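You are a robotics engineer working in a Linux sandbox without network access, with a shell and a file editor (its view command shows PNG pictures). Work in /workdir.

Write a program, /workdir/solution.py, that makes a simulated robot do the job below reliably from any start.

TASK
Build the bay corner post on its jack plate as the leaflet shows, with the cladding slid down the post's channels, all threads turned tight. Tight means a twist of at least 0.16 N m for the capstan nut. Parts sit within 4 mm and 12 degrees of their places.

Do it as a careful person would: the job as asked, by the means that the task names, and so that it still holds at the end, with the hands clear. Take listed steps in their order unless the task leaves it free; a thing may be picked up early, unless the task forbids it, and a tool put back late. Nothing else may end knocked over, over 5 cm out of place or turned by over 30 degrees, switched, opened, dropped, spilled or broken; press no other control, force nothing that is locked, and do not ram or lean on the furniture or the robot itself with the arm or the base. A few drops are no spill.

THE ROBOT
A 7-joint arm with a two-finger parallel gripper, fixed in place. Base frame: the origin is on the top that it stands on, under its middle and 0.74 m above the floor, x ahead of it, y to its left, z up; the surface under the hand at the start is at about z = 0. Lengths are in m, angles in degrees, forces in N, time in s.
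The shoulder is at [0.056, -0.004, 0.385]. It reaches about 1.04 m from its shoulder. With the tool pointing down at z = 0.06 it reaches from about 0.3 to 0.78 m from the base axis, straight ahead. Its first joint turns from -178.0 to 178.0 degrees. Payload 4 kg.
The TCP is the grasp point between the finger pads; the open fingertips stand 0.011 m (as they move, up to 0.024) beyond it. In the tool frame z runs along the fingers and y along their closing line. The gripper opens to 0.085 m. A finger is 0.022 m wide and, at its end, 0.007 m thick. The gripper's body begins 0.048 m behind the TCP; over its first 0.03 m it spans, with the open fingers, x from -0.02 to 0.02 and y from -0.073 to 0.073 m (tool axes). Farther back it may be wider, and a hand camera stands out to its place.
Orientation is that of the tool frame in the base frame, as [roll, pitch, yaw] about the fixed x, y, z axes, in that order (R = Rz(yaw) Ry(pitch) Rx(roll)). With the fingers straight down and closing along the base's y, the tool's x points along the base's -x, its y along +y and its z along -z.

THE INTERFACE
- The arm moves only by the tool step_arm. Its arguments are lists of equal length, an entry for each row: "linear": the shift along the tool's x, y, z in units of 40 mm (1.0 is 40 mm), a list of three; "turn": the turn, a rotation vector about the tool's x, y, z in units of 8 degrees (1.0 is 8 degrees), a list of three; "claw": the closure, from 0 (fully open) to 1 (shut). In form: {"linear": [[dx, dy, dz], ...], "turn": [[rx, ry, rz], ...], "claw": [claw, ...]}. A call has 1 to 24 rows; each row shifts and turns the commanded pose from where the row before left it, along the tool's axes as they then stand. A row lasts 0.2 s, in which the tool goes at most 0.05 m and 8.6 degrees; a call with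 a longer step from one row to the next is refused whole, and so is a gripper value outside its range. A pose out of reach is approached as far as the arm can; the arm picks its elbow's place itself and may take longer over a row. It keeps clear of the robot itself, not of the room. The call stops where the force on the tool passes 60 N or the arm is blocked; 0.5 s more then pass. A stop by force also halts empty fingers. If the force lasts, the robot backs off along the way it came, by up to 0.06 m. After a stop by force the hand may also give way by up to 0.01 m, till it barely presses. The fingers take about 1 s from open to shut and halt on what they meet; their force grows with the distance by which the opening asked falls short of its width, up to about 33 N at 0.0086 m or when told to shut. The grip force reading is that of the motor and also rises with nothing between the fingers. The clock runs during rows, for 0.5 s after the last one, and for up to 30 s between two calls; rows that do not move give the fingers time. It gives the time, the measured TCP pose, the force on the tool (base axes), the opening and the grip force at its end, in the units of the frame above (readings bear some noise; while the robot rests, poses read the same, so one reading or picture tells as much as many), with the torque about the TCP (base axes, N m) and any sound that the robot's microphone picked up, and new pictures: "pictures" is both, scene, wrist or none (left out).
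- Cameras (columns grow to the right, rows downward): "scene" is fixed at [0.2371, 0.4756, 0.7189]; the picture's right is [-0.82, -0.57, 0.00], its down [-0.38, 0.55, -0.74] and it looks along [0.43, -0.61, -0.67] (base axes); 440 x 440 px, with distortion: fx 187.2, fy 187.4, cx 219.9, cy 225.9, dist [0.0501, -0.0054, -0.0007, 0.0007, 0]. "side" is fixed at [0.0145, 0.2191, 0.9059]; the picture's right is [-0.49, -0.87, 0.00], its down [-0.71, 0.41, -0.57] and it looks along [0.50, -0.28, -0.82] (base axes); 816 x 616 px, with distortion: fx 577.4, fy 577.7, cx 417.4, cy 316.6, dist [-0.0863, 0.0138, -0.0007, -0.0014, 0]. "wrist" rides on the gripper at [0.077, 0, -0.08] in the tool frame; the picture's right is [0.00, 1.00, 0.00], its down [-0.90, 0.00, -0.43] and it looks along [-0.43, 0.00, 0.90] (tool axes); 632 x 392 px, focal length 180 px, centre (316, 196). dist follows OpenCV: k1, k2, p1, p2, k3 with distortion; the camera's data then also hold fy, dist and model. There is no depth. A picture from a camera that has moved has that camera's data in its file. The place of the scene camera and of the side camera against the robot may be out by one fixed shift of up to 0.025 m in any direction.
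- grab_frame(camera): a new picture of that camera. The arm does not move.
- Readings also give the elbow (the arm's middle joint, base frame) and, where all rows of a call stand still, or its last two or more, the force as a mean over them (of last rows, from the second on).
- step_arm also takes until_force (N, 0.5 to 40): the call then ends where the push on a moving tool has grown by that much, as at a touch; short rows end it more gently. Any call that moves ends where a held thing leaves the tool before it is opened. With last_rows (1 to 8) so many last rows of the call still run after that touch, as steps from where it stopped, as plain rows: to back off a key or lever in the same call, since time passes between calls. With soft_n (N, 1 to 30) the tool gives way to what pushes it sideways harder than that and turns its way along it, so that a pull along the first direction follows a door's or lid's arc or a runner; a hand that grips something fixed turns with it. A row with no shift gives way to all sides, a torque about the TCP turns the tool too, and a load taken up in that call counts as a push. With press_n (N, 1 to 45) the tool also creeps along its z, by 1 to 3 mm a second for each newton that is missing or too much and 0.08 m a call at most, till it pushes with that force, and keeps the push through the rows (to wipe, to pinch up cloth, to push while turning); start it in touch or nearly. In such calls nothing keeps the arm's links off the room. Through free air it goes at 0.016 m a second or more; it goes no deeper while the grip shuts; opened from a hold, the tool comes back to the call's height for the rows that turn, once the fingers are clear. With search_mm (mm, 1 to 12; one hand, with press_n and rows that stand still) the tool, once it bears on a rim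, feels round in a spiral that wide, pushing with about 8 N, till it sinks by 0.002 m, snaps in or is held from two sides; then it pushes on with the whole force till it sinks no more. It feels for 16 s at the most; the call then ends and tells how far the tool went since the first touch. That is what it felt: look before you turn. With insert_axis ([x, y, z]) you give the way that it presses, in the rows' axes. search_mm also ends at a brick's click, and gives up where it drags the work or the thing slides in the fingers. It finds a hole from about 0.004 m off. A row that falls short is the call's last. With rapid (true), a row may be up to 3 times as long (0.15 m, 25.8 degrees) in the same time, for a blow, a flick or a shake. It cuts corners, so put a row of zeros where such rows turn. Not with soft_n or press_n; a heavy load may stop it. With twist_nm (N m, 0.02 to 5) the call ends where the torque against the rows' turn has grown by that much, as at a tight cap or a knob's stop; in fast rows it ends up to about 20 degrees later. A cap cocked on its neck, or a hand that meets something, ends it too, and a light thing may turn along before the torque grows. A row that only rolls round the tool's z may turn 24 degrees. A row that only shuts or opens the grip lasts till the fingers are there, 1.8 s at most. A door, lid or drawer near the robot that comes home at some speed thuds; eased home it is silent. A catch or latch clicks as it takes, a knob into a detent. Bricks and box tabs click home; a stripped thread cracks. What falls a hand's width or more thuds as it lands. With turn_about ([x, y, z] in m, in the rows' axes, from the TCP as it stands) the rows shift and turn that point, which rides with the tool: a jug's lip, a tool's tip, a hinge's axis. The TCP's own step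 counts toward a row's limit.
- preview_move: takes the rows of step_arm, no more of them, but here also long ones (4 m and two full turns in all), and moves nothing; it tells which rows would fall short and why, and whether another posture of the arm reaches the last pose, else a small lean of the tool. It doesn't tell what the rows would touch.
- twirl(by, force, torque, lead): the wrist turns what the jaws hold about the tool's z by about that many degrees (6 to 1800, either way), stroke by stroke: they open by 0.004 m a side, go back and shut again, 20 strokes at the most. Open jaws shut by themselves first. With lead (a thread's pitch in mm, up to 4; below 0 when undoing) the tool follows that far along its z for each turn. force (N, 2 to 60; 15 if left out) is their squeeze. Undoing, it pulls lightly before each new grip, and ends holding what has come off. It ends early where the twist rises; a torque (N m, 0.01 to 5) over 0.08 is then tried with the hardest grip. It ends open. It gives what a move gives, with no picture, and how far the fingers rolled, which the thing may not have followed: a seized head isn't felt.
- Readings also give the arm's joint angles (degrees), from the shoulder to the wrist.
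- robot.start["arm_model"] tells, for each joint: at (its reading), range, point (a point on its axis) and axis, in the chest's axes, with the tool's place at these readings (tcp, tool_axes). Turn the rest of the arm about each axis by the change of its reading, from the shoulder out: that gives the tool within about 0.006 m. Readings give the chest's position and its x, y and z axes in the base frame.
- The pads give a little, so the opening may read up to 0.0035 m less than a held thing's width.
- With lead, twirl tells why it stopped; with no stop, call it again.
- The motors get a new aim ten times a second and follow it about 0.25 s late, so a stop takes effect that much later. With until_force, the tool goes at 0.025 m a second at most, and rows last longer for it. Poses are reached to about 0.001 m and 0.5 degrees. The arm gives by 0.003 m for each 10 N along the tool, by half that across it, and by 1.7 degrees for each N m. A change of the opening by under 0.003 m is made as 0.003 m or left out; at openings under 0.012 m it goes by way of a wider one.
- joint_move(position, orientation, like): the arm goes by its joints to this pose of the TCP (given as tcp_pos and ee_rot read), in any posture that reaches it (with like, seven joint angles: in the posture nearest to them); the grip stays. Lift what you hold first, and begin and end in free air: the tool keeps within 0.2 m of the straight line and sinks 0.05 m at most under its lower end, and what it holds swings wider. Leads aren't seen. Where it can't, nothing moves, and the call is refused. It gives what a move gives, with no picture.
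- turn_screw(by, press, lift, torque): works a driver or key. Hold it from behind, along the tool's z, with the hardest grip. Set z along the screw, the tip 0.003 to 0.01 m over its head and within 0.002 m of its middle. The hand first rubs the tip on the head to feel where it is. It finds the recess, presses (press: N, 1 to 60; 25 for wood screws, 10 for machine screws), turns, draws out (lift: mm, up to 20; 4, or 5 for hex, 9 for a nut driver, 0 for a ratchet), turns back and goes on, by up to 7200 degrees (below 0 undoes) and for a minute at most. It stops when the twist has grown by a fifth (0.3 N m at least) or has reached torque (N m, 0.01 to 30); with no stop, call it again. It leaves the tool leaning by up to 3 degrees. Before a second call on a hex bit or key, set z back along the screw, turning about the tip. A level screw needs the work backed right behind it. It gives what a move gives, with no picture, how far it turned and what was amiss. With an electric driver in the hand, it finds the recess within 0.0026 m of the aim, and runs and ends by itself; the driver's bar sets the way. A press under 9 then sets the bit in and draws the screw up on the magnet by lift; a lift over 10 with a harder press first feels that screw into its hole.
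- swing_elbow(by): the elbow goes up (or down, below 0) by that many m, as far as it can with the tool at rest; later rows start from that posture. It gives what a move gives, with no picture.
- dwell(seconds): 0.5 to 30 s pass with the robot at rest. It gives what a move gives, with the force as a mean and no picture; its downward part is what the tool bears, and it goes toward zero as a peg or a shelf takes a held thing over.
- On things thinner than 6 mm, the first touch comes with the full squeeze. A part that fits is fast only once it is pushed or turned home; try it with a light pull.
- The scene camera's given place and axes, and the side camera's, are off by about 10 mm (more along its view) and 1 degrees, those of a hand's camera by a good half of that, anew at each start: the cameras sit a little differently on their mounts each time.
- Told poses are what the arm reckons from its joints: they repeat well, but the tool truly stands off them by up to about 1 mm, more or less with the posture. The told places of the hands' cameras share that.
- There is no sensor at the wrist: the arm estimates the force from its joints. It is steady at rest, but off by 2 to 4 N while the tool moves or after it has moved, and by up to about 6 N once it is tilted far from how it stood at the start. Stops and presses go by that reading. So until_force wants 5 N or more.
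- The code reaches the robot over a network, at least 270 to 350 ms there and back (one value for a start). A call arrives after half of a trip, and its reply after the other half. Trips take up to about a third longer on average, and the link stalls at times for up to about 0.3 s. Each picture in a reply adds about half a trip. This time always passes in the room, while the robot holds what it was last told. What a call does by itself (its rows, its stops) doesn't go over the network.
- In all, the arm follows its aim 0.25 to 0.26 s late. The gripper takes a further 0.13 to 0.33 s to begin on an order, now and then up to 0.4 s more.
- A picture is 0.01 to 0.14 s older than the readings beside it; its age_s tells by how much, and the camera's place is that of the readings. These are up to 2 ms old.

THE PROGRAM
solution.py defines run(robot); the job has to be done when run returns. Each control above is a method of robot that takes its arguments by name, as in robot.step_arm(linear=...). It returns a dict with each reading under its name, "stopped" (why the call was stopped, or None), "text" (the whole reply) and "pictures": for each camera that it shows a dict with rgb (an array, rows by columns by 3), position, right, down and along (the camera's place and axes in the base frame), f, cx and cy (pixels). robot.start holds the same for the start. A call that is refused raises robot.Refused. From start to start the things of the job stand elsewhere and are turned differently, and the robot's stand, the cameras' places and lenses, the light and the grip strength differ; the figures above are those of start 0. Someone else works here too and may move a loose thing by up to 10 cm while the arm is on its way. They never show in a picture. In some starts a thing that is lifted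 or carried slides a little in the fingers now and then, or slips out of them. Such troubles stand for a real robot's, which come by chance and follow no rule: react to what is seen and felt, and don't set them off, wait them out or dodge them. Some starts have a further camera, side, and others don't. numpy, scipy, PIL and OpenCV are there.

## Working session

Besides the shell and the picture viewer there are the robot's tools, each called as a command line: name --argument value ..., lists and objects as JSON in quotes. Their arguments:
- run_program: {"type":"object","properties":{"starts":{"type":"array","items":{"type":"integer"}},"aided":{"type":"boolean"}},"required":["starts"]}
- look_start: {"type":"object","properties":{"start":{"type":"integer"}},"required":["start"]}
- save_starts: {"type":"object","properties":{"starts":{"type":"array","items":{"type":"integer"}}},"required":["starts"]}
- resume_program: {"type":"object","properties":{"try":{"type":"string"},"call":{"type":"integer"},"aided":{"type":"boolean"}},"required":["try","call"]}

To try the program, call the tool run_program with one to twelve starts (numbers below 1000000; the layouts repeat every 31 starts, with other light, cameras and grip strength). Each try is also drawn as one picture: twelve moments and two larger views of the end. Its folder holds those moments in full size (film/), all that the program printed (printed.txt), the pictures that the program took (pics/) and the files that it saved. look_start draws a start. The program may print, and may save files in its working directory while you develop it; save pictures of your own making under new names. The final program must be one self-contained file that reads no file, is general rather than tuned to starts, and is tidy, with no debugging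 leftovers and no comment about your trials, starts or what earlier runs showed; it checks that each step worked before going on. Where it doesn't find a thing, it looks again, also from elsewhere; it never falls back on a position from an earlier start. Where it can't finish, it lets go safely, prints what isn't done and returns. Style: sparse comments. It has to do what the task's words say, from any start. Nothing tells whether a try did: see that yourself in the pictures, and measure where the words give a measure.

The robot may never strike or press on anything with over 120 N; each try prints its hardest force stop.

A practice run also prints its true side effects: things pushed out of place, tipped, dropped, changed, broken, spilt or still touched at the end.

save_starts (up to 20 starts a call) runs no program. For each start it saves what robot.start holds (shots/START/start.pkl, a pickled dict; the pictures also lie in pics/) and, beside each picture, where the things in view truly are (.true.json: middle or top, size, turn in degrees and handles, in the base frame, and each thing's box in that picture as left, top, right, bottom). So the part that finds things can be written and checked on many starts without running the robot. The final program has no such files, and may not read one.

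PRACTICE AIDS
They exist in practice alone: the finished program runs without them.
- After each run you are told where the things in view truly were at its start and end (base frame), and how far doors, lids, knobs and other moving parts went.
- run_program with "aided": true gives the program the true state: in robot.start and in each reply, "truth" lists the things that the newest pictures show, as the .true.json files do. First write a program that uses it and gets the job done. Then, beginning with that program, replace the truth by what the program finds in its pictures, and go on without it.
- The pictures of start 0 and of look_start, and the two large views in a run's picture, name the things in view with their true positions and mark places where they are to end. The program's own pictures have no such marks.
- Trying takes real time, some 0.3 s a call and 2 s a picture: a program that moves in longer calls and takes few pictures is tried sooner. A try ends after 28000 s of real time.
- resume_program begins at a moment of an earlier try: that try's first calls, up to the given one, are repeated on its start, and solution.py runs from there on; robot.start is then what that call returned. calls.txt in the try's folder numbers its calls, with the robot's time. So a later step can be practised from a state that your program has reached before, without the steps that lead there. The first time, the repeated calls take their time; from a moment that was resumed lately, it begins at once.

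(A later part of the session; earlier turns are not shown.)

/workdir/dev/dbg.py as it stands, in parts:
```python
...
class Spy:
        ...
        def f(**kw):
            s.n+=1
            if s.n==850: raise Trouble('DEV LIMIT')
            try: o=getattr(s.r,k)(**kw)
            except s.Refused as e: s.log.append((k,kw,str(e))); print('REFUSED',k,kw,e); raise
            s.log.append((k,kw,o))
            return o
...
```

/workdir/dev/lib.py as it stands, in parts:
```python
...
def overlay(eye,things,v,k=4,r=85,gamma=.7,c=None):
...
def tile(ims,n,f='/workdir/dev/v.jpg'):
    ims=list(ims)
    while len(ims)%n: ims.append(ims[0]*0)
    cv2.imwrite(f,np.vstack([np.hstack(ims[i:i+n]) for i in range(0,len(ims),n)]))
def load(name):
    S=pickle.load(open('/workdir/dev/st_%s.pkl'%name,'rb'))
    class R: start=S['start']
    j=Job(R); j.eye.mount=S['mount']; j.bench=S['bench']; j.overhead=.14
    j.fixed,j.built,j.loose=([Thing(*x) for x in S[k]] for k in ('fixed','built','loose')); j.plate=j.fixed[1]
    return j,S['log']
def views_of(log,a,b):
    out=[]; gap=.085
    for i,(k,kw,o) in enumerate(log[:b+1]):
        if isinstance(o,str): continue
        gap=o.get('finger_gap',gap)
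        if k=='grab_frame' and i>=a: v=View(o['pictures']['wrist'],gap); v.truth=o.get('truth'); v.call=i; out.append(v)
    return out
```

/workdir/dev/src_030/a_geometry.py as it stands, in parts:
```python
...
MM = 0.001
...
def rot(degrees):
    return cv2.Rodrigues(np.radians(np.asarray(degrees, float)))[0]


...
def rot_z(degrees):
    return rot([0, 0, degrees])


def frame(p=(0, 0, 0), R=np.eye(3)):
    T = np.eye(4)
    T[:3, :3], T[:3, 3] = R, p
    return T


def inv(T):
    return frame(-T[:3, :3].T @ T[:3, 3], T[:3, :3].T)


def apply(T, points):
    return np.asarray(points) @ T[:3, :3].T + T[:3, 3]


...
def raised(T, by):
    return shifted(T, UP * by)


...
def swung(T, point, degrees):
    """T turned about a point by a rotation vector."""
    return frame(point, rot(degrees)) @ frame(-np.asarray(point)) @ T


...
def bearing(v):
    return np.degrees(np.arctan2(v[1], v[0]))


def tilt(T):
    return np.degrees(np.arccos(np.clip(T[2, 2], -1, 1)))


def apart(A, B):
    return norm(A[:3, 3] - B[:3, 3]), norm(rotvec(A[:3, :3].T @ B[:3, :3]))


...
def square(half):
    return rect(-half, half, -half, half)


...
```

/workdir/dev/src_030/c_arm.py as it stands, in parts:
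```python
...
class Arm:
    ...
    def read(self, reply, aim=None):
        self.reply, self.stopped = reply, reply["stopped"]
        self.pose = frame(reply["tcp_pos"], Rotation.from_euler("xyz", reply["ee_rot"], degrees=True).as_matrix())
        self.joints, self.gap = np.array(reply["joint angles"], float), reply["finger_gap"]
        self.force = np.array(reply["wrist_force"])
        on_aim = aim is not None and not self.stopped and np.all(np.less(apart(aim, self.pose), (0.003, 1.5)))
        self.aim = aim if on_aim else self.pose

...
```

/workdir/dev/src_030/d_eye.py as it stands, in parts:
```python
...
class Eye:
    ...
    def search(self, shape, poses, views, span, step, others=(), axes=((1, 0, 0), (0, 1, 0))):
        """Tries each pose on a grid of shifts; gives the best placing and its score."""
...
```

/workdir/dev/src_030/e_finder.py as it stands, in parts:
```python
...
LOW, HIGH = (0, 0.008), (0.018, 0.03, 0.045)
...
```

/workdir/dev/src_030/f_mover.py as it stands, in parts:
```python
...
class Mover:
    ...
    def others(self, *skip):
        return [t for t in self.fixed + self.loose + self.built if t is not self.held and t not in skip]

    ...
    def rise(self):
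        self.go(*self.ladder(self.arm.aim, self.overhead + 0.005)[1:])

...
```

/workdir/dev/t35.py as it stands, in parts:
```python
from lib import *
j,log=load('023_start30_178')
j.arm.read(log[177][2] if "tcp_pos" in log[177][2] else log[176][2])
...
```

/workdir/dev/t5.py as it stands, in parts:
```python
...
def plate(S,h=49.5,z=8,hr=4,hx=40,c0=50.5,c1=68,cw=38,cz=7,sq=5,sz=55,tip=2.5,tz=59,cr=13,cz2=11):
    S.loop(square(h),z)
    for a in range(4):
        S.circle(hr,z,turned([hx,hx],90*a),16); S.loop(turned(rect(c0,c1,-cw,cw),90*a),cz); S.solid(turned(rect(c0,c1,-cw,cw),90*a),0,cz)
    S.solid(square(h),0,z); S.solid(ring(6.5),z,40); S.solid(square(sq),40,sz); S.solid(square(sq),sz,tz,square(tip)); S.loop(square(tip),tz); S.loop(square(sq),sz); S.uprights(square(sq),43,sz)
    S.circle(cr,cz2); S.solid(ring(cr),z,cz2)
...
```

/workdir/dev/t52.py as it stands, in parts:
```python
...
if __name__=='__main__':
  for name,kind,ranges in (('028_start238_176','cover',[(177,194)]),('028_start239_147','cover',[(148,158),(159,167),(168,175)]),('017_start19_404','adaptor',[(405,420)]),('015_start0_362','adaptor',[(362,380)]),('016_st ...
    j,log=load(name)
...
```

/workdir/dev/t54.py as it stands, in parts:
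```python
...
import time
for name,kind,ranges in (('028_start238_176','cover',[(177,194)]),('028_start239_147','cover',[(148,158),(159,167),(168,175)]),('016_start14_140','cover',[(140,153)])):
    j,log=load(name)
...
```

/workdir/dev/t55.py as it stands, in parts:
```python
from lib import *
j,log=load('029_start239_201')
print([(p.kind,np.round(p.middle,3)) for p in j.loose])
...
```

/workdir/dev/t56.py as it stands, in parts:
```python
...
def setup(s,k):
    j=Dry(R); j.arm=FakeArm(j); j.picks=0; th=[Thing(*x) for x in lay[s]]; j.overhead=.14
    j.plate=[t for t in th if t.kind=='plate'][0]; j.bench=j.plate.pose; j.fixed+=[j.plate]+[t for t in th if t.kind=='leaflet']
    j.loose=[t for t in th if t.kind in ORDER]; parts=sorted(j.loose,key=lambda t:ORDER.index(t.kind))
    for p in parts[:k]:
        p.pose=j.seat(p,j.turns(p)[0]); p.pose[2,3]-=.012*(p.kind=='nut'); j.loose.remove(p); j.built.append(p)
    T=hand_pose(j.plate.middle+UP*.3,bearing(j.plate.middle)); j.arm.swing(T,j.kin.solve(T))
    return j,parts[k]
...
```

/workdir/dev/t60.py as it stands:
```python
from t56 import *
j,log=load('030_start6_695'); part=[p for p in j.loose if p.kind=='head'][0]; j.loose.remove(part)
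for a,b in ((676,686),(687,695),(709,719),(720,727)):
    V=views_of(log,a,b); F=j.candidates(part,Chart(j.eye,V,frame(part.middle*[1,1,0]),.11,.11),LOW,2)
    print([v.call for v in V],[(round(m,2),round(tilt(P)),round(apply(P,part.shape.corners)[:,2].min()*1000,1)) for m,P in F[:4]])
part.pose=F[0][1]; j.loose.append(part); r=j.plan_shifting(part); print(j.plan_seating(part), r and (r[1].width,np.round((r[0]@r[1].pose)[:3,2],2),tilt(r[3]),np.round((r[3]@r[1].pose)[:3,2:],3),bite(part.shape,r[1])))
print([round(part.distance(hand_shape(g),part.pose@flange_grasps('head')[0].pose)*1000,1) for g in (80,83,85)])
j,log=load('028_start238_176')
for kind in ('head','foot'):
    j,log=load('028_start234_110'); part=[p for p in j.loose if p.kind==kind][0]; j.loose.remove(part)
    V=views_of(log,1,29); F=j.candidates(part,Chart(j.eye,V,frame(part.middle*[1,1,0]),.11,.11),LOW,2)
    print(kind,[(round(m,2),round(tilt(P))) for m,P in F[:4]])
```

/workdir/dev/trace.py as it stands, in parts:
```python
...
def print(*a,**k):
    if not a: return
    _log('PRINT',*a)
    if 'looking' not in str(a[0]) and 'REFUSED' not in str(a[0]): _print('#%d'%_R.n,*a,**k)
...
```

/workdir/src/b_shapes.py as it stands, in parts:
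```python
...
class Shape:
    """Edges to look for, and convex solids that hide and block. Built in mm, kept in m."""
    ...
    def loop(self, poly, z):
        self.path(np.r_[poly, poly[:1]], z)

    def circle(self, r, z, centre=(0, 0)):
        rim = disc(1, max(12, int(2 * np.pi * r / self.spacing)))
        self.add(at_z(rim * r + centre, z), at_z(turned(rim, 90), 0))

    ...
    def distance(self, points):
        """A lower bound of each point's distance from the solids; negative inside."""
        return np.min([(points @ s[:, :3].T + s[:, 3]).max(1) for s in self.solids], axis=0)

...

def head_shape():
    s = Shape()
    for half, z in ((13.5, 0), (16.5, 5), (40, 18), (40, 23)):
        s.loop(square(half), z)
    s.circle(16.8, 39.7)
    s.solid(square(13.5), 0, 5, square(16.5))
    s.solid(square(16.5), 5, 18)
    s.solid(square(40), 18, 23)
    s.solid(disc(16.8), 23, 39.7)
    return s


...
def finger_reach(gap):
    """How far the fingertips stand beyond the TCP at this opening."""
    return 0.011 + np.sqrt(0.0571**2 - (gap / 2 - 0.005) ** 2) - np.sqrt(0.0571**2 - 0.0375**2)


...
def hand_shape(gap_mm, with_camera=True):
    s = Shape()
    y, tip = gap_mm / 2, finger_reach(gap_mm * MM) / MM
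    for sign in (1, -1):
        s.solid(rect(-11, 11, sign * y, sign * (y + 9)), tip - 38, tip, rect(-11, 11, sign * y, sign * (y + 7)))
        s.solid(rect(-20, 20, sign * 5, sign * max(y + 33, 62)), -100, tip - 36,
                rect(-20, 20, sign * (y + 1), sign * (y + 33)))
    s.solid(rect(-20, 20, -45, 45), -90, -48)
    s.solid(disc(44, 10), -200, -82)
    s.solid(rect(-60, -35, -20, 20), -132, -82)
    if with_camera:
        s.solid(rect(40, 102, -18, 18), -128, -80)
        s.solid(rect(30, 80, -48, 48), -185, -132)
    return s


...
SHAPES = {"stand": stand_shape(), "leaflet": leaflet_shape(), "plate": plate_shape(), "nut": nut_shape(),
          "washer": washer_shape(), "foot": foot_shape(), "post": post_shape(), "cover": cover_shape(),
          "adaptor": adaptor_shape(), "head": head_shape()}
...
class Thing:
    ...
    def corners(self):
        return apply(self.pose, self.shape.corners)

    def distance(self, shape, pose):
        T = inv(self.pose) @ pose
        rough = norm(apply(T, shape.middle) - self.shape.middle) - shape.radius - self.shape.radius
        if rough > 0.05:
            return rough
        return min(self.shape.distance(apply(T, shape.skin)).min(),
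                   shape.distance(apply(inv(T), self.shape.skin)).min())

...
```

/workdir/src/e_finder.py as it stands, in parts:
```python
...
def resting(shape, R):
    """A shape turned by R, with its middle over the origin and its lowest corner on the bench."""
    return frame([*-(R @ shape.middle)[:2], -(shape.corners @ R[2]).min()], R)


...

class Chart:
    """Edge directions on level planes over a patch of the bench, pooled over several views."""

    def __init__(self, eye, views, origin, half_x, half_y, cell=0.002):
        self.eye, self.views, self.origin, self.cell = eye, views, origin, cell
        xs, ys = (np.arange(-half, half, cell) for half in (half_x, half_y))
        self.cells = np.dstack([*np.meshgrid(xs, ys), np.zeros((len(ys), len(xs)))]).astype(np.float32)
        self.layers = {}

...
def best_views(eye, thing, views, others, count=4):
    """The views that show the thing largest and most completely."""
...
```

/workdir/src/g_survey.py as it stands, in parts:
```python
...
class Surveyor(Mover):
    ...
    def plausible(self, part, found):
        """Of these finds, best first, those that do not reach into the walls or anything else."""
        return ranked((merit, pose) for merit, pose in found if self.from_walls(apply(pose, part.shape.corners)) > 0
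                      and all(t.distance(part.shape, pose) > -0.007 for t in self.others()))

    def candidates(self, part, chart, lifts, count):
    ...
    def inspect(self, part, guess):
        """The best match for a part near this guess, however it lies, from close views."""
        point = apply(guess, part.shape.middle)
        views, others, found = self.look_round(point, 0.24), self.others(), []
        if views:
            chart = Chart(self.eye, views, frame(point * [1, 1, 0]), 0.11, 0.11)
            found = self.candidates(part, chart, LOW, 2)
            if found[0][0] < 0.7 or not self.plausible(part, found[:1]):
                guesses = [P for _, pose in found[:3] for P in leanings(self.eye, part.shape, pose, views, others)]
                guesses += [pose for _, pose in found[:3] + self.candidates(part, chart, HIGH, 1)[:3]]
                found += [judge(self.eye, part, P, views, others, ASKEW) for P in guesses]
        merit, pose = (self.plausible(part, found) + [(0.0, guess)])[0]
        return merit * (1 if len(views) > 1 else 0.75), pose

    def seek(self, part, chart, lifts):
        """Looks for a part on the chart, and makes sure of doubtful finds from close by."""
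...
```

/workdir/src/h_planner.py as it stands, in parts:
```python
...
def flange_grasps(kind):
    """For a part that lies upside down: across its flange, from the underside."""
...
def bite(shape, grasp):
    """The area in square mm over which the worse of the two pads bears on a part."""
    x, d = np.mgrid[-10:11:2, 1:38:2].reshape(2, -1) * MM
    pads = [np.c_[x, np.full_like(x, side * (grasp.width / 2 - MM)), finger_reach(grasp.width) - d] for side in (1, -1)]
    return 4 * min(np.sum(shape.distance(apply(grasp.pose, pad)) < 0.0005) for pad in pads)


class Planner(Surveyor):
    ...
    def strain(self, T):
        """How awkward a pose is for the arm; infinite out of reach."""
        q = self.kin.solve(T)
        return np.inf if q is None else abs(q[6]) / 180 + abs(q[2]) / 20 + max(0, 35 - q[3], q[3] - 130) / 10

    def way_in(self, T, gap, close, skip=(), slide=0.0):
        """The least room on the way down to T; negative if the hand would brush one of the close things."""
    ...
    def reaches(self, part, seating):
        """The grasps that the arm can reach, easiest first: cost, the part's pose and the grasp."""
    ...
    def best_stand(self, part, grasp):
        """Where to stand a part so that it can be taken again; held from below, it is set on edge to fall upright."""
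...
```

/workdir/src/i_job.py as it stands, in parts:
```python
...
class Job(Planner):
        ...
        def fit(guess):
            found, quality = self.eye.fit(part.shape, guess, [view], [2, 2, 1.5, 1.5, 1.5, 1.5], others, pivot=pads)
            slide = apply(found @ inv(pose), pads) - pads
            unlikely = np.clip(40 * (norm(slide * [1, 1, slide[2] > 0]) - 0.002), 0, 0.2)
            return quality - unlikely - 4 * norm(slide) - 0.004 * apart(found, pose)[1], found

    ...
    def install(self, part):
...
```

```bash
cd /workdir/dev; export OMP_NUM_THREADS=1; cat t56.py; cat chaos2.py; cat dbg.py; cat trace.py; cat t37.py; time python3 t60.py; ls runs | tail -5; diff <(cat src_030/*) <(cat ../src/*)
```

```text
"dry run of dropped parts: t56.py half seed [cases]"
from t37 import *
import io,contextlib
def setup(s,k):
    j=Dry(R); j.arm=FakeArm(j); j.picks=0; th=[Thing(*x) for x in lay[s]]; j.overhead=.14
    j.plate=[t for t in th if t.kind=='plate'][0]; j.bench=j.plate.pose; j.fixed+=[j.plate]+[t for t in th if t.kind=='leaflet']
    j.loose=[t for t in th if t.kind in ORDER]; parts=sorted(j.loose,key=lambda t:ORDER.index(t.kind))
    for p in parts[:k]:
        p.pose=j.seat(p,j.turns(p)[0]); p.pose[2,3]-=.012*(p.kind=='nut'); j.loose.remove(p); j.built.append(p)
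    T=hand_pose(j.plate.middle+UP*.3,bearing(j.plate.middle)); j.arm.swing(T,j.kin.solve(T))
    return j,parts[k]
def case(s,k,n):
    j,p=setup(s,k); rng=np.random.default_rng([s,k,n]); home=p.middle*[1,1,0]
    RS=rests(p.kind,(0,)); RS=RS[1:] if p.kind in PROFILES else RS
    while True:
        at=home+(j.plate.middle*[1,1,0]-home)*rng.uniform()*(rng.uniform()<.3)+np.r_[rng.normal(0,.07 if p.kind in PROFILES else .04,2),0]
        P=frame(at,rot_z(rng.uniform(0,360)))@RS[rng.integers(len(RS))]
        x,y,_=apply(inv(j.bench),at)
        if abs(x)<.56 and -.32<y<.36 and min(t.distance(p.shape,P) for t in j.others(p))>0: break
    p.pose=P; return j,p
def attempt(s,k,n):
    j,p=case(s,k,n); P=p.pose; near={t.kind:round(t.distance(p.shape,P)*1000) for t in j.others(p) if t.distance(p.shape,P)<.03}
    at=p.middle; rest=np.round(P[2,:3],1)
    try:
        with contextlib.redirect_stdout(io.StringIO()): j.install(p)
        return 'ok %s pushes %d picks %d bad %d'%((s,k,n),getattr(j,'pushed',0),j.picks,j.arm.bad) if getattr(j,'pushed',0)>1 or j.arm.bad else None
    except Trouble as e:
        return '%s %s: %s at %s r %.2f bench %s ax %d up %s %s picks %d'%((s,k,n),p.kind,str(e)[-17:],np.round(at[:2],2),norm(at[:2]-[.056,0]),np.round(apply(inv(j.bench),at)[:2],2),wrap(bearing(P[:3,2])-bearing(at),180),rest,near,j.picks)
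if __name__=='__main__':
    if len(sys.argv)>3: C=eval(open(sys.argv[3]).read())
    else: C=[(s,k,n+10*int(sys.argv[2])) for s in sorted(lay) for k in range(8) for n in range(3 if 3<=k<=6 else 1)]
    C=C[int(sys.argv[1])::2]; bad=0
    for c in C:
        r=attempt(*c)
        if r: bad+=1; print(r,flush=True)
    print('failed',bad,'of',len(C))

_rng=None; _done=set(); _pushed=set()
def _drop(s,how):
    _log('CHAOS',s.held.kind,how,_rel(s,s.arm.pose@s.grip))
    s.arm.open_to(s.width+0.02); s.arm.follow([raised(s.arm.aim,.0)]*3); s.arm.follow([raised(s.arm.aim,.02),raised(s.arm.aim,.04)]); s.arm.open_to(0); s.check_move()
_ins=Job.insert
def _ins2(s,part,turn):
    global _rng
    if _rng is None: _rng=np.random.default_rng(int(abs(s.plate.pose[0,3])*1e7))
    if id(part) not in _done and part.kind in PROFILES:
        _done.add(id(part))
        if _rng.random()<.8:
            s.go(*s.ladder(s.arm.aim,.04)[1:])
            for _ in range(20):
                P=swung(s.arm.aim,s.arm.aim[:3,3],polar(24,_rng.uniform(0,360)))
                if s.kin.solve(P) is not None and s.room(P)>.01: s.go(P); _drop(s,'tipped')
    return _ins(s,part,turn)
Job.insert=_ins2
_shift=Job.shift
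def _shift2(s,parts):
    p=parts[0]
    if id(p) not in _pushed and tilt(p.pose)>20:
        _pushed.add(id(p)); plan=s.plan_pushing(p)
        if plan: s.push(p,*plan)
    return _shift(s,parts)
Job.shift=_shift2
import pickle, time
np.set_printoptions(precision=2,suppress=True,linewidth=220)
class Spy:
    def __init__(s,r): s.r=r; s.start=r.start; s.Refused=r.Refused; s.log=[('start',{},r.start)]; s.n=0
    def __getattr__(s,k):
        def f(**kw):
            s.n+=1
            if s.n==850: raise Trouble('DEV LIMIT')
            try: o=getattr(s.r,k)(**kw)
            except s.Refused as e: s.log.append((k,kw,str(e))); print('REFUSED',k,kw,e); raise
            s.log.append((k,kw,o))
            return o
        return f
    def save(s): pickle.dump(s.log,open('log.pkl','wb'))
def show(a,tag=''):
    o=a.reply
    extra=[l for l in o['text'].split('\n') if l.split(':')[0] not in ('time','tcp_pos','ee_rot','wrist_force','wrist_torque','finger_gap','grasp_force','joint angles','elbow',"joints allow a turn about the tool's z of",'chest position','chest axes')]
    print('#%d'%a.robot.n,tag,'t',o['time'],'p',np.array(o['tcp_pos'])*1000,'F',o['wrist_force'],'T',o['wrist_torque'],'gap',o['finger_gap'],o['grasp_force'],'q3,7',o['joint angles'][2],o['joint angles'][6],extra or '')
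def ps(T): return '%s tilt %s yaw %.2f'%(T[:3,3]*1000,np.degrees(T[:2,2]),bearing(T[:3,0]))
NAMES={'jack plate':'plate','capstan nut':'nut','thrust washer':'washer','post foot':'foot','corner post':'post','corner cover':'cover','frame adaptor':'adaptor','post head':'head','leaflet':'leaflet'}
def true_things(truth):
    out=[]
    for t in truth:
        k=NAMES.get(t['name'])
        if k is None: continue
        m=SHAPES[k].middle
        out.append(Thing(k,frame([*t['centre'][:2],t['foot_top_z'][0]],rot_z(t['yaw']))@frame([-m[0],-m[1],0])))
    return out

def quiet():
    import sys
    sys.stdout=open('dbg.txt','w',buffering=1)

_run=run; _print=print
def _log(*a): _print(*a,file=_F)
def _wrap(cls,name,fmt):
    f=getattr(cls,name)
    def g(s,*a,**k):
        try: r=f(s,*a,**k)
        except Exception as e:
            _log('#%d'%_R.n,name,'RAISED',repr(e)); raise
        t=fmt(s,r,*a,**k)
        if t is not None: _log('#%d'%_R.n,name,t)
        return r
    setattr(cls,name,g)
def _rel(s,T): return ps(inv(s.bench)@T)
def _plan(s,r,p): return p.kind+(' none' if not r else ' lean %d w %d play %d goal %s'%(r[1].lean,r[1].width*1000,r[2]*1000,r[3] if np.ndim(r[3])==0 else _rel(s,r[3])))
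def _arm(s): o=s.arm.reply; return 't %.0f z %.1f F %s gap %.1f stop %s'%(o['time'],o['tcp_pos'][2]*1000,o['wrist_force'],o['finger_gap']*1000,(s.arm.stopped or '')[:30])
def _err(p):
    for k,kw,o in _R.log[::-1]:
        if k=='grab_frame':
            c=[t for t in o.get('truth') or [] if NAMES.get(t['name'])==p.kind]
            if not c: return ''
            t=min(c,key=lambda t:norm(p.middle-t['centre']))
            return 'ERR %s tilt %.0f/%.0f'%(np.round((p.middle-t['centre'])*1000,1),tilt(p.pose),t.get('tilt',-1))
_wrap(Eye,'calibrate',lambda s,r,*a:'%s %s'%(r,ps(inv(NOMINAL_MOUNT)@s.mount)))
_S=0
def _srch(s,r,*a,**k):
    global _S; _S=r[1]
_wrap(Eye,'search',_srch)
_wrap(Eye,'fit',lambda s,r,shape,pose,views,sigma,*a,**k:None if sigma[0] not in (1.5,2) or 'pivot' in k else '   %s q%.2f s%.2f d %s %s'%([n for n in SHAPES if SHAPES[n] is shape][0],r[1],_S,(apply(r[0],shape.middle)-apply(pose,shape.middle))*1000,rotvec(r[0][:3,:3]@pose[:3,:3].T)))
_wrap(Job,'find_leaflet',lambda s,r,v:'%d views %s'%(len(v),_rel(s,s.fixed[2].pose)))
_wrap(Job,'candidates',lambda s,r,k,c,l,n:'%s %s %s %s'%(k.kind,l,np.array([m for m,_ in r[:4]]),_rel(s,r[0][1])))
_wrap(Job,'inspect',lambda s,r,k,p:'%s %.2f %s %s'%(k.kind,r[0],_rel(s,r[1]),_err(Thing(k.kind,r[1]))))
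_cg=Job.check_grip
def _cg2(s,v):
    global _Q
    _Q=[]; g=s.grip; _cg(s,v); d=inv(g)@s.grip
    _log('#%d'%_R.n,'   grip',s.held.kind,np.array(_Q),'d',(apply(s.grip,s.held.shape.middle)-apply(g,s.held.shape.middle))*1000,g[:3,:3]@rotvec(d[:3,:3]),_err(s.held))
Job.check_grip=_cg2; _Q=[]
_wrap(Eye,'fit',lambda s,r,*a,**k:_Q.append(r[1]))
_j=judge
def judge(*a,**k):
    global _M
    r=_j(*a,**k); _M=r[0]; return r
_wrap(Job,'confirm',lambda s,r,p,v,*a:None if r and _M>.5 else '  %s %s m%.2f %s'%(p.kind,r,_M,_err(p)))
_wrap(Job,'plan_seating',_plan); _wrap(Job,'plan_shifting',_plan)
_wrap(Job,'pick',lambda s,r,p,*a:p.kind+' '+_arm(s))
_wrap(Job,'lower',lambda s,r,T,f,*a:None if f==10 and r else '  %d %s %s'%(f,_arm(s),s.held and 'part z %.1f'%(s.held.pose[2,3]*1000)))
_wrap(Job,'insert',lambda s,r,p,t:'%s %s %s'%(p.kind,r,_rel(s,p.pose)))
_wrap(Job,'screw',lambda s,r,p:_rel(s,p.pose)+' '+_arm(s))
_wrap(Job,'look_back',lambda s,r,p:'%s %s %s'%(p.kind,_rel(s,p.pose),_err(p)))
_wrap(Job,'find_on_stack',lambda s,r,p,v:'%s %s m%.2f %s %s'%(p.kind,r,_M,_rel(s,p.pose),_err(p)))
_wrap(Job,'turn_stack',lambda s,r,a:'%.1f'%a if abs(a)>2 else None)
_wrap(Job,'stand',lambda s,r,p,*a:p.kind)
_wrap(Job,'refind',lambda s,r,p,v:p.kind+' '+_rel(s,p.pose))
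def print(*a,**k):
    if not a: return
    _log('PRINT',*a)
    if 'looking' not in str(a[0]) and 'REFUSED' not in str(a[0]): _print('#%d'%_R.n,*a,**k)
def run(robot):
    global _F,_R
    _F=open('dbg.txt','w',buffering=1); _R=Spy(robot)
    try: _run(_R)
    except Exception:
        import traceback; _log(traceback.format_exc()); raise
    finally: _R.save()
_wrap(Job,'plan_pushing',lambda s,r,p:'%s %s'%(p.kind,r and 'lean %.0f gap %.0f stroke %s from %s to %s'%(180-tilt(r[0]),r[1]*1000,r[2]*1000,p.middle*1000,(p.middle+r[2])*1000)))
"kinematic dry run of whole jobs: t37.py part(0/1) seeds"
from lib import *
lay=pickle.load(open('lay2.pkl','rb'))
START=pickle.load(open('/workdir/shots/0/start.pkl','rb'))
class R:
    start=START
    class Refused(Exception): pass
class FakeArm:
    def __init__(s,j):
        s.j=j; s.kin=j.kin; s.aim=s.pose=j.arm.pose; s.joints=j.arm.joints; s.gap=.085; s.stopped=None; s.bad=0; s.tight=1
    def follow(s,poses,**k):
        for P in poses:
            q=s.kin.solve(P,1.0)
            if q is None: s.bad+=1
            else: s.joints=q
            s.aim=s.pose=P
        return True
    def line(s,T,step=.03,**k): return s.follow(between(s.aim,T,step))
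    def settle(s,*a): pass
    def swing(s,T,q): s.aim=s.pose=T; s.joints=q; return True
    def open_to(s,g): s.gap=s.j.want-.001 if g==0 else min(g,.085)
class Dry(Job):
    def picture(s): return None
    def confirm(s,*a): return True
    def strays(s,*a): return []
    def check_grip(s,v): pass
    def track(s,*a): pass
    def pick(s,part,pose,grasp,play): s.want=grasp.width; s.picks+=1; super().pick(part,pose,grasp,play)
    def recover(s,*a): s.rise(); s.pushed=getattr(s,'pushed',0)+1
    def screw(s,n): n.pose=raised(n.pose,TIGHT_NUT-n.pose[2,3])
    def look_back(s,part):
        s.go(raised(s.arm.aim,.04)); s.rise()
        if part.kind!='nut': part.pose=s.nearest_seat(part)
def one(s,seed):
    j=Dry(R); j.arm=FakeArm(j); j.picks=0; th=[Thing(*x) for x in lay[s]]; j.overhead=.14
    j.plate=[t for t in th if t.kind=='plate'][0]; j.bench=j.plate.pose; j.fixed+=[j.plate]+[t for t in th if t.kind=='leaflet']
    j.loose=[t for t in th if t.kind in ORDER]; parts=sorted(j.loose,key=lambda t:ORDER.index(t.kind))
    rng=np.random.default_rng([s,seed])
    if seed:
        for p in parts:
            for _ in range(30):
                P=swung(p.pose,p.middle,UP*rng.uniform(-40,40)); P=shifted(P,polar(rng.uniform(.04,.1),rng.uniform(0,360)))
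                if min(t.distance(p.shape,P) for t in j.others(p))>.012: p.pose=P; break
    msg=''
    for p in parts:
        try: j.install(p)
        except Trouble as e:
            msg+=' FAIL %s %s at %s (r %.2f) held %s;'%(p.kind,e,np.round(p.middle[:2],3),norm(p.middle[:2]-[.056,0]),bool(j.held))
            j.held=None; j.arm.gap=.085; j.arm.swing(j.kin.tool,j.kin.at)
            p.pose=j.seat(p,j.turns(p)[0]); p.pose[2,3]-=.012*(p.kind=='nut'); j.loose.remove(p); j.built.append(p)
    return j,msg
if __name__=='__main__':
  for s in sorted(lay)[int(sys.argv[1])::2]:
    for seed in map(int,sys.argv[2].split(',')):
        j,msg=one(s,seed)
        if msg or j.arm.bad or j.picks>11: print(s,seed,'picks',j.picks,'bad',j.arm.bad,msg,flush=True)
[678, 683, 685] [(np.float64(0.69), 180, np.float64(0.9)), (np.float64(0.65), 0, np.float64(-0.3)), (np.float64(0.49), 180, np.float64(6.9)), (np.float64(0.41), 0, np.float64(7.6))]
[689, 691, 693, 695] [(np.float64(0.75), 180, np.float64(-0.3)), (np.float64(0.71), 0, np.float64(-1.3)), (np.float64(0.46), 180, np.float64(6.9)), (np.float64(0.38), 0, np.float64(-0.6))]
[713, 715, 717, 719] [(np.float64(0.75), 180, np.float64(-0.3)), (np.float64(0.75), 0, np.float64(-0.9)), (np.float64(0.55), 180, np.float64(7.4)), (np.float64(0.51), 0, np.float64(7.7))]
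[721, 723, 725, 727] [(np.float64(0.73), 180, np.float64(-0.2)), (np.float64(0.69), 0, np.float64(-1.4)), (np.float64(0.45), 180, np.float64(6.9)), (np.float64(0.35), 0, np.float64(-0.6))]
None None
[np.float64(0.0), np.float64(0.9), np.float64(2.1)]
head [(np.float64(0.66), 0), (np.float64(0.58), 0), (np.float64(0.53), 180), (np.float64(0.52), 180)]
foot [(np.float64(0.76), 0), (np.float64(0.64), 0), (np.float64(0.48), 137), (np.float64(0.46), 180)]
029_start241
030_start12
030_start28
030_start6
030_start9
254,255c254,255
<     s.loop(square(40), 18)
<     s.loop(square(40), 23)
---
>     for half, z in ((13.5, 0), (16.5, 5), (40, 18), (40, 23)):
>         s.loop(square(half), z)
257c257,258
<     s.solid(square(16.5), 0, 18)
---
>     s.solid(square(13.5), 0, 5, square(16.5))
>     s.solid(square(16.5), 5, 18)
701,702c702,704
< # How far a part tips when it falls over, and towards which headings in its own frame.
< FALLS = {"post": (90, (0, 45)), "adaptor": (90, (0, 90, 180)), "cover": (90, (0, 225)), "head": (37.5, (0,))}
---
> # How far a part may tip when it falls over, and towards which heading in its own frame.
> FALLS = {"post": [(90, 0), (90, 45)], "adaptor": [(90, 0), (90, 90), (90, 180)], "cover": [(90, 0), (90, 225)],
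>          "head": [(34, 0), (180, 0)], "foot": [(137, 0), (180, 0)]}
715a718,722
> def resting(shape, R):
>     """A shape turned by R, with its middle over the origin and its lowest corner on the bench."""
>     return frame([*-(R @ shape.middle)[:2], -(shape.corners @ R[2]).min()], R)
> 
> 
717,721c724,742
<     """How a part stands, its middle over the origin; with lifts, also how it lies, on supports of these heights."""
<     shape, (tip, headings) = SHAPES[kind], FALLS.get(kind, (0, ()))
<     turns = [np.eye(3)] + [rot([0, tip, 0]) @ rot_z(-heading) for heading in headings if lifts]
<     return [frame([*-(R @ shape.middle)[:2], lift - (shape.corners @ R[2]).min()], R)
<             for lift in lifts or (0,) for R in turns]
---
>     """How a part stands; with lifts, also how it lies, on supports of these heights."""
>     turns = [np.eye(3)] + [rot([0, tip, 0]) @ rot_z(-heading) for tip, heading in FALLS.get(kind, ()) if lifts]
>     return [raised(resting(SHAPES[kind], R), lift) for lift in lifts or (0,) for R in turns]
> 
> 
> def either_end(kind, pose):
>     """A part's pose, and for a profile that lies also the same with its ends exchanged."""
>     if tilt(pose) < 45 or kind not in PROFILES:
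>         return [pose]
>     return [pose, pose @ swung(frame(), [0, 0, 0.055], polar(180, 45 if kind == "cover" else 0))]
> 
> 
> def same_way_up(part, pose):
>     """Tells the ends of a newly found profile apart: one that topples lies with its top away from where it fell."""
>     if part.pose is None:
>         return pose
>     axis = part.pose[:3, 2]
>     towards = axis + axis[2] * (apply(pose, part.shape.middle) - part.middle) * [30, 30, 0]
>     return max(either_end(part.kind, pose), key=lambda P: P[:3, 2] @ towards)
834c855
<     lying, slopes = tilt(guess) > 60, (0, -4, 4, -8, 8, -13, 13, -18, 18, -24, 24)
---
>     lying, slopes = abs(guess[2, 2]) < 0.5, (0, -4, 4, -8, 8, -13, 13, -18, 18, -24, 24)
1159c1180
<             part.pose = best[1]
---
>             part.pose = same_way_up(part, best[1])
1231a1253
> FLANGES = {"foot": 2.5, "head": 20.5}
1267c1289
<     return found + (end_grasps() if kind == "cover" else [])
---
>     return found + (end_grasps() if kind == "cover" else []) + (flange_grasps(kind) if kind in FLANGES else [])
1280a1303,1312
> def flange_grasps(kind):
>     """For a part that lies upside down: across its flange, from the underside."""
>     found = []
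>     for heading, turn in itertools.product(range(0, 360, 90), (0, 180)):
>         T = hand_pose([0, 0, 0], heading, 125)
>         T = shifted(T, UP * FLANGES[kind] * MM - apply(T, [0, 0, finger_reach(0.08) - 0.006]))
>         found.append(Grasp(spun(T, turn), 0.08))
>     return found
> 
> 
1288,1294d1319
< def either_end(part):
<     """A profile's pose, and for one that lies also the same with its ends exchanged."""
<     if tilt(part.pose) < 45 or part.kind not in PROFILES:
<         return [part.pose]
<     return [part.pose, part.pose @ swung(frame(), [0, 0, 0.055], polar(180, 45 if part.kind == "cover" else 0))]
< 
< 
1333c1358
<         for pose, grasp in itertools.product(either_end(part), grasps(part.kind)):
---
>         for pose, grasp in itertools.product(either_end(part.kind, part.pose), grasps(part.kind)):
1343c1368
<             cost = (grasp.lean + 180 - tilt(T)) / 16 + self.strain(T) + 3 * misses
---
>             cost = (grasp.lean + 180 - tilt(T)) / 16 + self.strain(T) + 3 * misses + 8 * (pose is not part.pose)
1381c1406
<         """Where to stand a part so that it can be taken again for seating."""
---
>         """Where to stand a part so that it can be taken again; held from below, it is set on edge to fall upright."""
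1382a1408
>         tip = polar(max(0, 108 - tilt(grasp.pose)), bearing(grasp.pose[:3, 2]) + 90)
1384,1385c1410,1413
<             poses = [frame(spot, rot_z(yaw)) @ frame(-part.shape.middle * [1, 1, 0]) for yaw in range(0, 360, 20)]
<             costs = [self.strain(P @ grasp.pose) + min(self.strain(P @ g.pose) for g in again) for P in poses]
---
>             places = [frame(spot, rot_z(yaw)) for yaw in range(0, 360, 20)]
>             poses = [P @ resting(part.shape, rot(tip)) for P in places]
>             costs = [self.strain(P @ grasp.pose) + min(self.strain(place @ g.pose) for g in again)
>                      for P, place in zip(poses, places)]
1402c1430
<         lying, top = tilt(part.pose) > 45, part.corners[:, 2].max()
---
>         lying, top = abs(part.pose[2, 2]) < 0.7, part.corners[:, 2].max()
1407c1435,1436
<             T = raised(T, np.clip(top - 0.022, 0.002, 0.03) - apply(T, hand.corners)[:, 2].min())
---
>             T = raised(T, np.clip((top - 0.025) * (lean > 30), 0.003, 0.03) - apply(T, hand.corners)[:, 2].min())
>             meets = part.distance(hand, T) < 0
1410c1439
<             if np.isfinite(self.strain(T)) and self.way_in(T, gap, [part]) > 0.004:
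---
>             if meets and np.isfinite(self.strain(T)) and self.way_in(T, gap, [part]) > 0.004:
1521a1551,1552
>         if tilt(pose) > 10:
>             raise Lost(part, "had to be turned over")
real	0m33.815s
user	0m33.585s
sys	0m0.220s
```

```bash
cd /workdir/dev; export OMP_NUM_THREADS=1; cat > t61.py <<'E'
from t56 import *
j,log=load('030_start6_695'); part=[p for p in j.loose if p.kind=='head'][0]; j.loose.remove(part)
V=views_of(log,709,719); F=j.candidates(part,Chart(j.eye,V,frame(part.middle*[1,1,0]),.11,.11),LOW,2)
ims=[]
for m,P in F[:2]:
    for v in V: ims.append(overlay(j.eye,[Thing('head',P)],v,k=4,r=50,gamma=.6))
tile(ims,4)
E
python3 t61.py
```

```text
(no output)
```

View /workdir/dev/v.jpg

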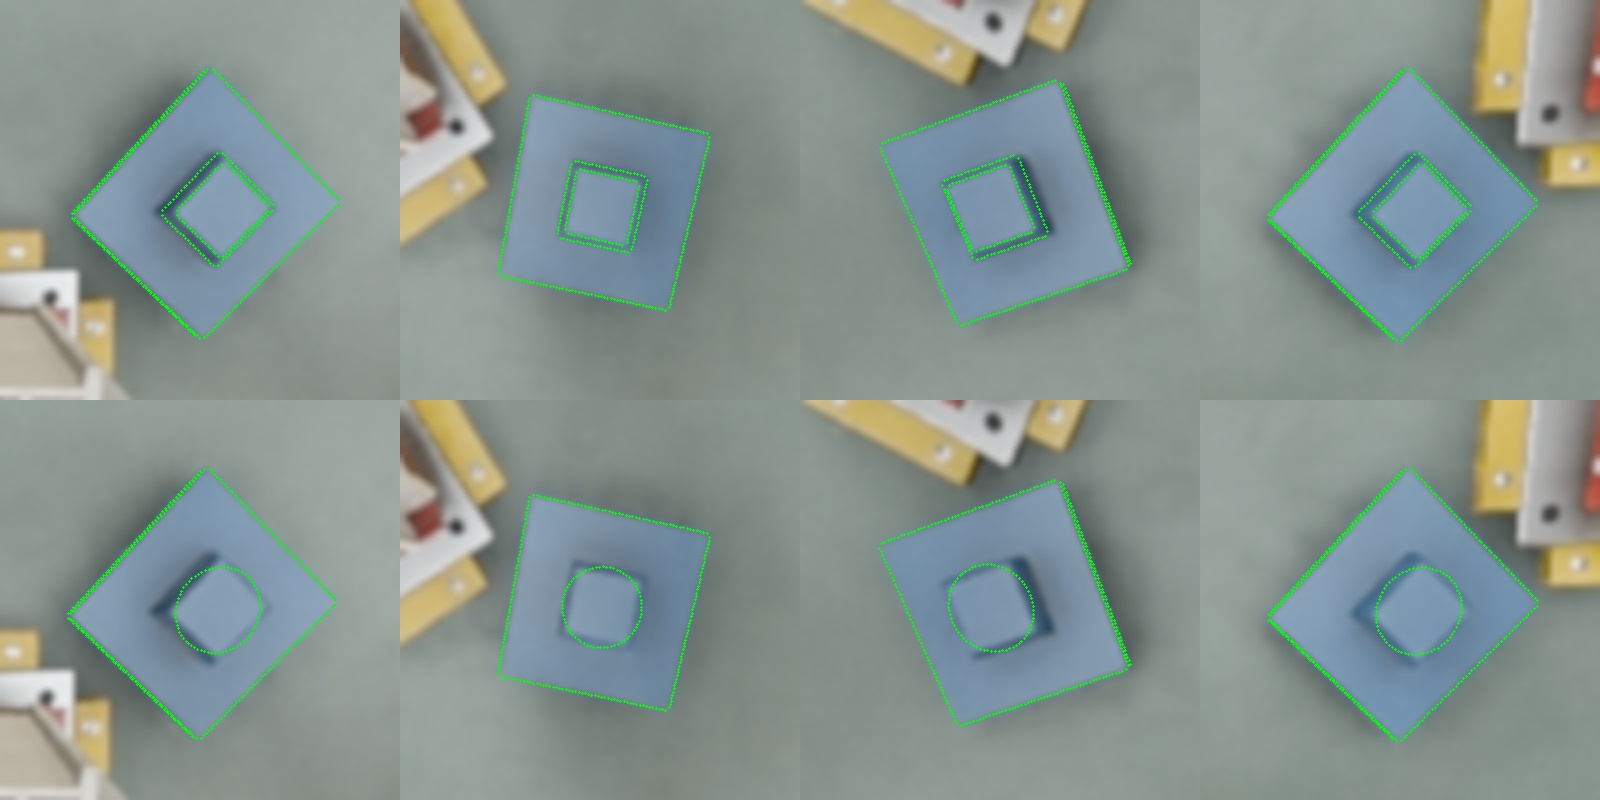

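```bash
cd /workdir/dev; export OMP_NUM_THREADS=1; cat > t61.py <<'E'
from t56 import *
import copy
def sub(keep):
    s=copy.copy(SHAPES['head']); k=keep(s.points/MM); s.points,s.tangents=s.points[k],s.tangents[k]; return s
B=sub(lambda p:(p[:,2]<1)|(p[:,2]>30)); B2=sub(lambda p:(p[:,2]<6)|(p[:,2]>30))
def test(j,part,V,tag):
    F=j.candidates(part,Chart(j.eye,V,frame(part.middle*[1,1,0]),.11,.11),LOW,2); out=[]
    for want in (0,180):
        m,P=[f for f in F if abs(tilt(f[1])-want)<10][0]; W=best_views(j.eye,Thing('head',P),V,j.others())
        out.append('%3d: m%.2f boss %.2f %.2f  q %.2f'%(want,m,j.eye.search(B,[P],W,0,1,j.others())[1],j.eye.search(B2,[P],W,0,1,j.others())[1],j.eye.fit(B,P,W,[.1]*6,j.others(),(1.2,))[1]))
    print(tag,len(V),' | '.join(out))
j,log=load('030_start6_695'); part=[p for p in j.loose if p.kind=='head'][0]; j.loose.remove(part)
for a,b in ((676,686),(687,695),(709,719),(720,727)): test(j,part,views_of(log,a,b),'down')
for n in ('028_start234_110','028_start238_176','028_start239_147','029_start239_201','023_start30_178','017_start19_404','016_start14_140'):
    j,log=load(n); part=[p for p in j.loose if p.kind=='head'][0]; j.loose.remove(part)
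    test(j,part,views_of(log,1,45),'up  ')
E
python3 t61.py; grep -E "PRINT|plan_|inspect|insert|refind" runs/030_start6/dbg.txt | tail -32 | cut -c1-170
```

```text
down 3   0: m0.65 boss 0.36 0.36  q 0.23 | 180: m0.69 boss 0.69 0.63  q 0.62
down 4   0: m0.71 boss 0.44 0.44  q 0.31 | 180: m0.75 boss 0.83 0.75  q 0.83
down 4   0: m0.75 boss 0.49 0.49  q 0.36 | 180: m0.75 boss 0.82 0.71  q 0.90
down 4   0: m0.69 boss 0.43 0.43  q 0.31 | 180: m0.73 boss 0.82 0.73  q 0.78
up   18   0: m0.64 boss 0.43 0.46  q 0.40 | 180: m0.53 boss 0.17 0.19  q 0.13
up   17   0: m0.73 boss 0.64 0.64  q 0.57 | 180: m0.59 boss 0.28 0.31  q 0.17
up   16   0: m0.69 boss 0.46 0.46  q 0.43 | 180: m0.61 boss 0.12 0.08  q 0.08
up   17   0: m0.70 boss 0.36 0.36  q 0.47 | 180: m0.60 boss 0.09 0.06  q 0.14
up   20   0: m0.61 boss 0.53 0.53  q 0.36 | 180: m0.50 boss 0.28 0.31  q 0.17
up   18   0: m0.68 boss 0.52 0.52  q 0.45 | 180: m0.55 boss 0.11 0.19  q 0.08
up   16   0: m0.74 boss 0.65 0.65  q 0.60 | 180: m0.58 boss 0.07 0.14  q 0.10
#522 insert adaptor True [ 0.43  0.36 45.52] tilt [-0.29  0.2 ] yaw 87.61
#525 plan_seating head lean 0 w 33 play 16 goal 90
#538 insert RAISED Lost('the head slipped out of the fingers')
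PRINT the head slipped out of the fingers; looking for it
#562 inspect head 0.70 [214.01  16.96  -1.29] tilt [-1.1   0.44] yaw 164.94 
#562 refind head [214.01  16.96  -1.29] tilt [-1.1   0.44] yaw 164.94
#562 plan_seating head lean 0 w 33 play 16 goal 180
#631 insert head False [  0.01   0.47 179.94] tilt [-0.02  0.02] yaw 177.76
#640 plan_seating head lean 0 w 33 play 16 goal 180
PRINT the head has moved; looking for it
#661 inspect head 0.73 [230.32 108.6   -1.64] tilt [-0.02  0.01] yaw -150.54 
#661 refind head [230.32 108.6   -1.64] tilt [-0.02  0.01] yaw -150.54
#661 plan_seating head lean 0 w 33 play 16 goal 270
#672 insert RAISED Lost('the head slipped out of the fingers')
PRINT the head slipped out of the fingers; looking for it
#695 inspect head 0.71 [102.22  74.48  -1.3 ] tilt [-0.   -0.01] yaw 135.79 ERR [-0.8 -0.4 -1.4] tilt 0/180
#695 refind head [102.22  74.48  -1.3 ] tilt [-0.   -0.01] yaw 135.79
#695 plan_seating head lean 0 w 33 play 16 goal 90
PRINT the head is not between the fingers; looking for it
#727 inspect head 0.70 [102.29  74.43  -1.7 ] tilt [-0.65  0.15] yaw 136.10 ERR [-0.7 -0.3 -1.9] tilt 1/180
#727 refind head [102.29  74.43  -1.7 ] tilt [-0.65  0.15] yaw 136.10
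#727 plan_seating head lean 0 w 33 play 16 goal 180
PRINT the head is not between the fingers; looking for it
#760 inspect head 0.71 [103.09  74.16  -1.83] tilt [-0.5   0.16] yaw 136.33 ERR [-0.5 -0.7 -2. ] tilt 1/180
#760 refind head [103.09  74.16  -1.83] tilt [-0.5   0.16] yaw 136.33
#760 plan_seating head lean 0 w 33 play 16 goal 0
PRINT the head is not between the fingers; looking for it
#789 inspect head 0.71 [103.43  74.3   -1.53] tilt [-0.02  0.01] yaw 136.65 
#789 refind head [103.43  74.3   -1.53] tilt [-0.02  0.01] yaw 136.65
#789 plan_seating head lean 0 w 33 play 16 goal 180
#850 insert RAISED Trouble('DEV LIMIT')
PRINT Stopped: DEV LIMIT. Not fitted: head
```

```bash
cd /workdir/dev; export OMP_NUM_THREADS=1; cat > t62.py <<'E'
from t56 import *
j,log=load('030_start6_695'); part=[p for p in j.loose if p.kind=='head'][0]
part.pose=part.pose@swung(frame(),[0,0,.0205],[180,0,0]); part.pose=raised(part.pose,-part.corners[:,2].min())
print(part.middle,tilt(part.pose))
for g in flange_grasps('head'):
    T=part.pose@g.pose
    print(np.round(T[:3,2],2),np.round(T[:3,3],3),'strain',j.strain(T),'low',round(apply(T,hand_shape(85).corners)[:,2].min(),4),'bite',bite(part.shape,g),'way',round(j.way_in(T,.085,[part]),4),'stand',j.best_stand(part,g)[0],tilt(g.pose))
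print(len(j.reaches(part,False)))
E
python3 t62.py
```

```text
[0.52 0.11 0.02] 179.98770982027554
[ 0.82  0.01 -0.57] [0.51 0.12 0.02] strain 1.5120723593335876 low -0.0144 bite 156 way -0.0101 stand 0.3283141162521753 54.99999999999999
[ 0.82  0.01 -0.57] [0.51 0.12 0.02] strain 0.6964439557193989 low 0.0079 bite 156 way -0.0053 stand inf 54.99999999999999
[ 0.01 -0.82 -0.57] [0.52 0.12 0.02] strain 0.14530873569877703 low -0.0144 bite 156 way -0.0533 stand 0.5533104112579452 54.99999999999999
[ 0.01 -0.82 -0.57] [0.52 0.12 0.02] strain 0.854691264301223 low 0.0079 bite 156 way -0.0533 stand inf 54.99999999999999
[-0.82 -0.01 -0.57] [0.52 0.12 0.02] strain inf low -0.0144 bite 156 way -1.0 stand 0.3283141162521751 54.99999999999999
[-0.82 -0.01 -0.57] [0.52 0.12 0.02] strain inf low 0.0079 bite 156 way -1.0 stand inf 54.99999999999999
[-0.01  0.82 -0.57] [0.52 0.11 0.02] strain 0.08909398037349482 low -0.0144 bite 156 way 0.0076 stand 0.5533104112579482 54.99999999999999
[-0.01  0.82 -0.57] [0.52 0.11 0.02] strain 0.9109060196265053 low 0.0079 bite 156 way 0.0076 stand inf 54.99999999999999
3
```

```bash
cd /workdir; export OMP_NUM_THREADS=1; python3 - <<'E'
import re
def sub(f,a,b):
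    s=open(f).read(); assert s.count(a)==1,(f,a,s.count(a)); open(f,'w').write(s.replace(a,b))
sub('src/b_shapes.py','''    y, tip = gap_mm / 2, finger_reach(gap_mm * MM) / MM
''','''    y = min(gap_mm, 85) / 2
    tip = finger_reach(2 * y * MM) / MM
''')
sub('src/b_shapes.py','''def head_shape():
    s = Shape()
    for half, z in ((13.5, 0), (16.5, 5), (40, 18), (40, 23)):
        s.loop(square(half), z)
    s.circle(16.8, 39.7)
''','''def head_shape(flange=(18, 23)):
    s = Shape()
    for z in flange:
        s.loop(square(40), z)
    s.loop(square(13.5), 0)
    s.circle(16.8, 39.7)
''')
sub('src/e_finder.py','''"head": [(34, 0), (180, 0)], ''','''"head": [(34, 0)], ''')
sub('src/e_finder.py','''class Chart:''','''def head_way_up(eye, pose, views, others):
    """The head's flange looks the same from both sides; only its round knob and square spigot tell them apart."""
    ends, over = head_shape(flange=()), pose @ swung(frame(), [0, 0, 0.0205], [180, 0, 0])
    return max((pose, over), key=lambda P: eye.search(ends, [P], views, 0.002, 0.001, others)[1])


class Chart:''')
sub('src/g_survey.py','''        merit, pose = (self.plausible(part, found) + [(0.0, guess)])[0]
''','''        merit, pose = (self.plausible(part, found) + [(0.0, guess)])[0]
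        if part.kind == "head":
            pose = head_way_up(self.eye, pose, views, others)
''')
sub('src/h_planner.py','heading, 125)','heading, 135)')
E
cd dev; python3 t62.py; cat > t63.py <<'E'
"dry run with overturned head / foot"
from t56 import *
class D2(Dry):
    def recover(s,lost,part):
        s.rise(); s.pushed=getattr(s,'pushed',0)+1
        if 10<tilt(lost.pose)<80 and lost.pose is s.goal:
            lost.pose=frame(lost.middle*[1,1,0],rot_z(bearing(lost.pose[:3,0])))
    def stand(s,p,P): s.goal=P; super().stand(p,P)
    goal=None
import t56; t56.Dry=D2
bad=n=0
for s in sorted(lay)[int(sys.argv[1])::2]:
  for k,tip in ((2,137),(2,180),(7,180),(7,145)):
    j,p=setup(s,k); rng=np.random.default_rng([s,k,tip]); home=p.middle*[1,1,0]
    while True:
        at=home+(j.plate.middle*[1,1,0]-home)*rng.uniform()*(rng.uniform()<.5)+np.r_[rng.normal(0,.05,2),0]
        P=frame(at,rot_z(rng.uniform(0,360)))@resting(p.shape,rot([0,tip,0]))
        x,y,_=apply(inv(j.bench),at)
        if abs(x)<.56 and -.32<y<.36 and min(t.distance(p.shape,P) for t in j.others(p))>0: break
    p.pose=P; n+=1
    try:
        with contextlib.redirect_stdout(io.StringIO()): j.install(p)
        if j.pushed>2 or j.arm.bad: print(s,k,tip,'ok',j.pushed,j.picks,j.arm.bad,flush=True)
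    except Trouble as e: bad+=1; print(s,k,tip,e,np.round(at,2),j.picks,getattr(j,'pushed',0),flush=True)
print(bad,'of',n)
E
(time python3 t63.py 0 > a.txt) 2>&1 | grep real & python3 t63.py 1 > b.txt; wait; cat a.txt b.txt
```

```text
[0.52 0.11 0.02] 179.98770982027554
[ 0.71  0.01 -0.71] [0.51 0.12 0.02] strain 1.4911517006932755 low 0.0086 bite 136 way 0.0029 stand 0.32818468834402637 45.00000000000001
[ 0.71  0.01 -0.71] [0.51 0.12 0.02] strain 0.6167373438219712 low 0.0086 bite 136 way 0.0029 stand inf 45.00000000000001
[ 0.01 -0.71 -0.71] [0.52 0.12 0.02] strain 0.15213015786495057 low 0.0086 bite 136 way -0.0485 stand 0.6014216941100765 45.00000000000001
[ 0.01 -0.71 -0.71] [0.52 0.12 0.02] strain 0.8478698421350495 low 0.0086 bite 136 way -0.0485 stand inf 45.00000000000001
[-0.71 -0.01 -0.71] [0.52 0.12 0.02] strain 0.25096649037750457 low 0.0086 bite 136 way -0.0014 stand 0.3281846883440263 45.00000000000001
[-0.71 -0.01 -0.71] [0.52 0.12 0.02] strain 1.5394850776842062 low 0.0086 bite 136 way -0.0014 stand inf 45.00000000000001
[-0.01  0.71 -0.71] [0.52 0.11 0.02] strain 0.1093106740217145 low 0.0086 bite 136 way 0.0253 stand 0.6014216941100765 45.00000000000001
[-0.01  0.71 -0.71] [0.52 0.11 0.02] strain 0.8906893259782855 low 0.0086 bite 136 way 0.0291 stand inf 45.00000000000001
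8
real	2m28.927s
4 7 180 ok 1 2 1
6 7 180 ok 1 2 1
6 7 145 ok 1 2 1
12 2 137 ok 1 2 4
12 7 180 ok 1 2 1
14 2 180 ok 1 2 1
18 7 180 ok 1 2 2
20 2 137 ok 2 3 1
20 2 180 ok 1 2 1
20 7 180 ok 1 2 1
20 7 145 ok 1 2 1
28 2 137 ok 1 2 1
28 2 180 ok 1 2 1
28 7 180 ok 1 2 1
0 of 64
7 7 180 ok 1 2 2
9 2 180 ok 1 2 1
11 2 137 ok 1 3 1
13 2 180 the foot cannot be gripped [0.15 0.25 0.  ] 1 0
13 7 145 ok 1 2 1
15 2 180 ok 1 2 1
19 2 137 the foot cannot be gripped [0.13 0.25 0.  ] 0 0
2 of 60
```

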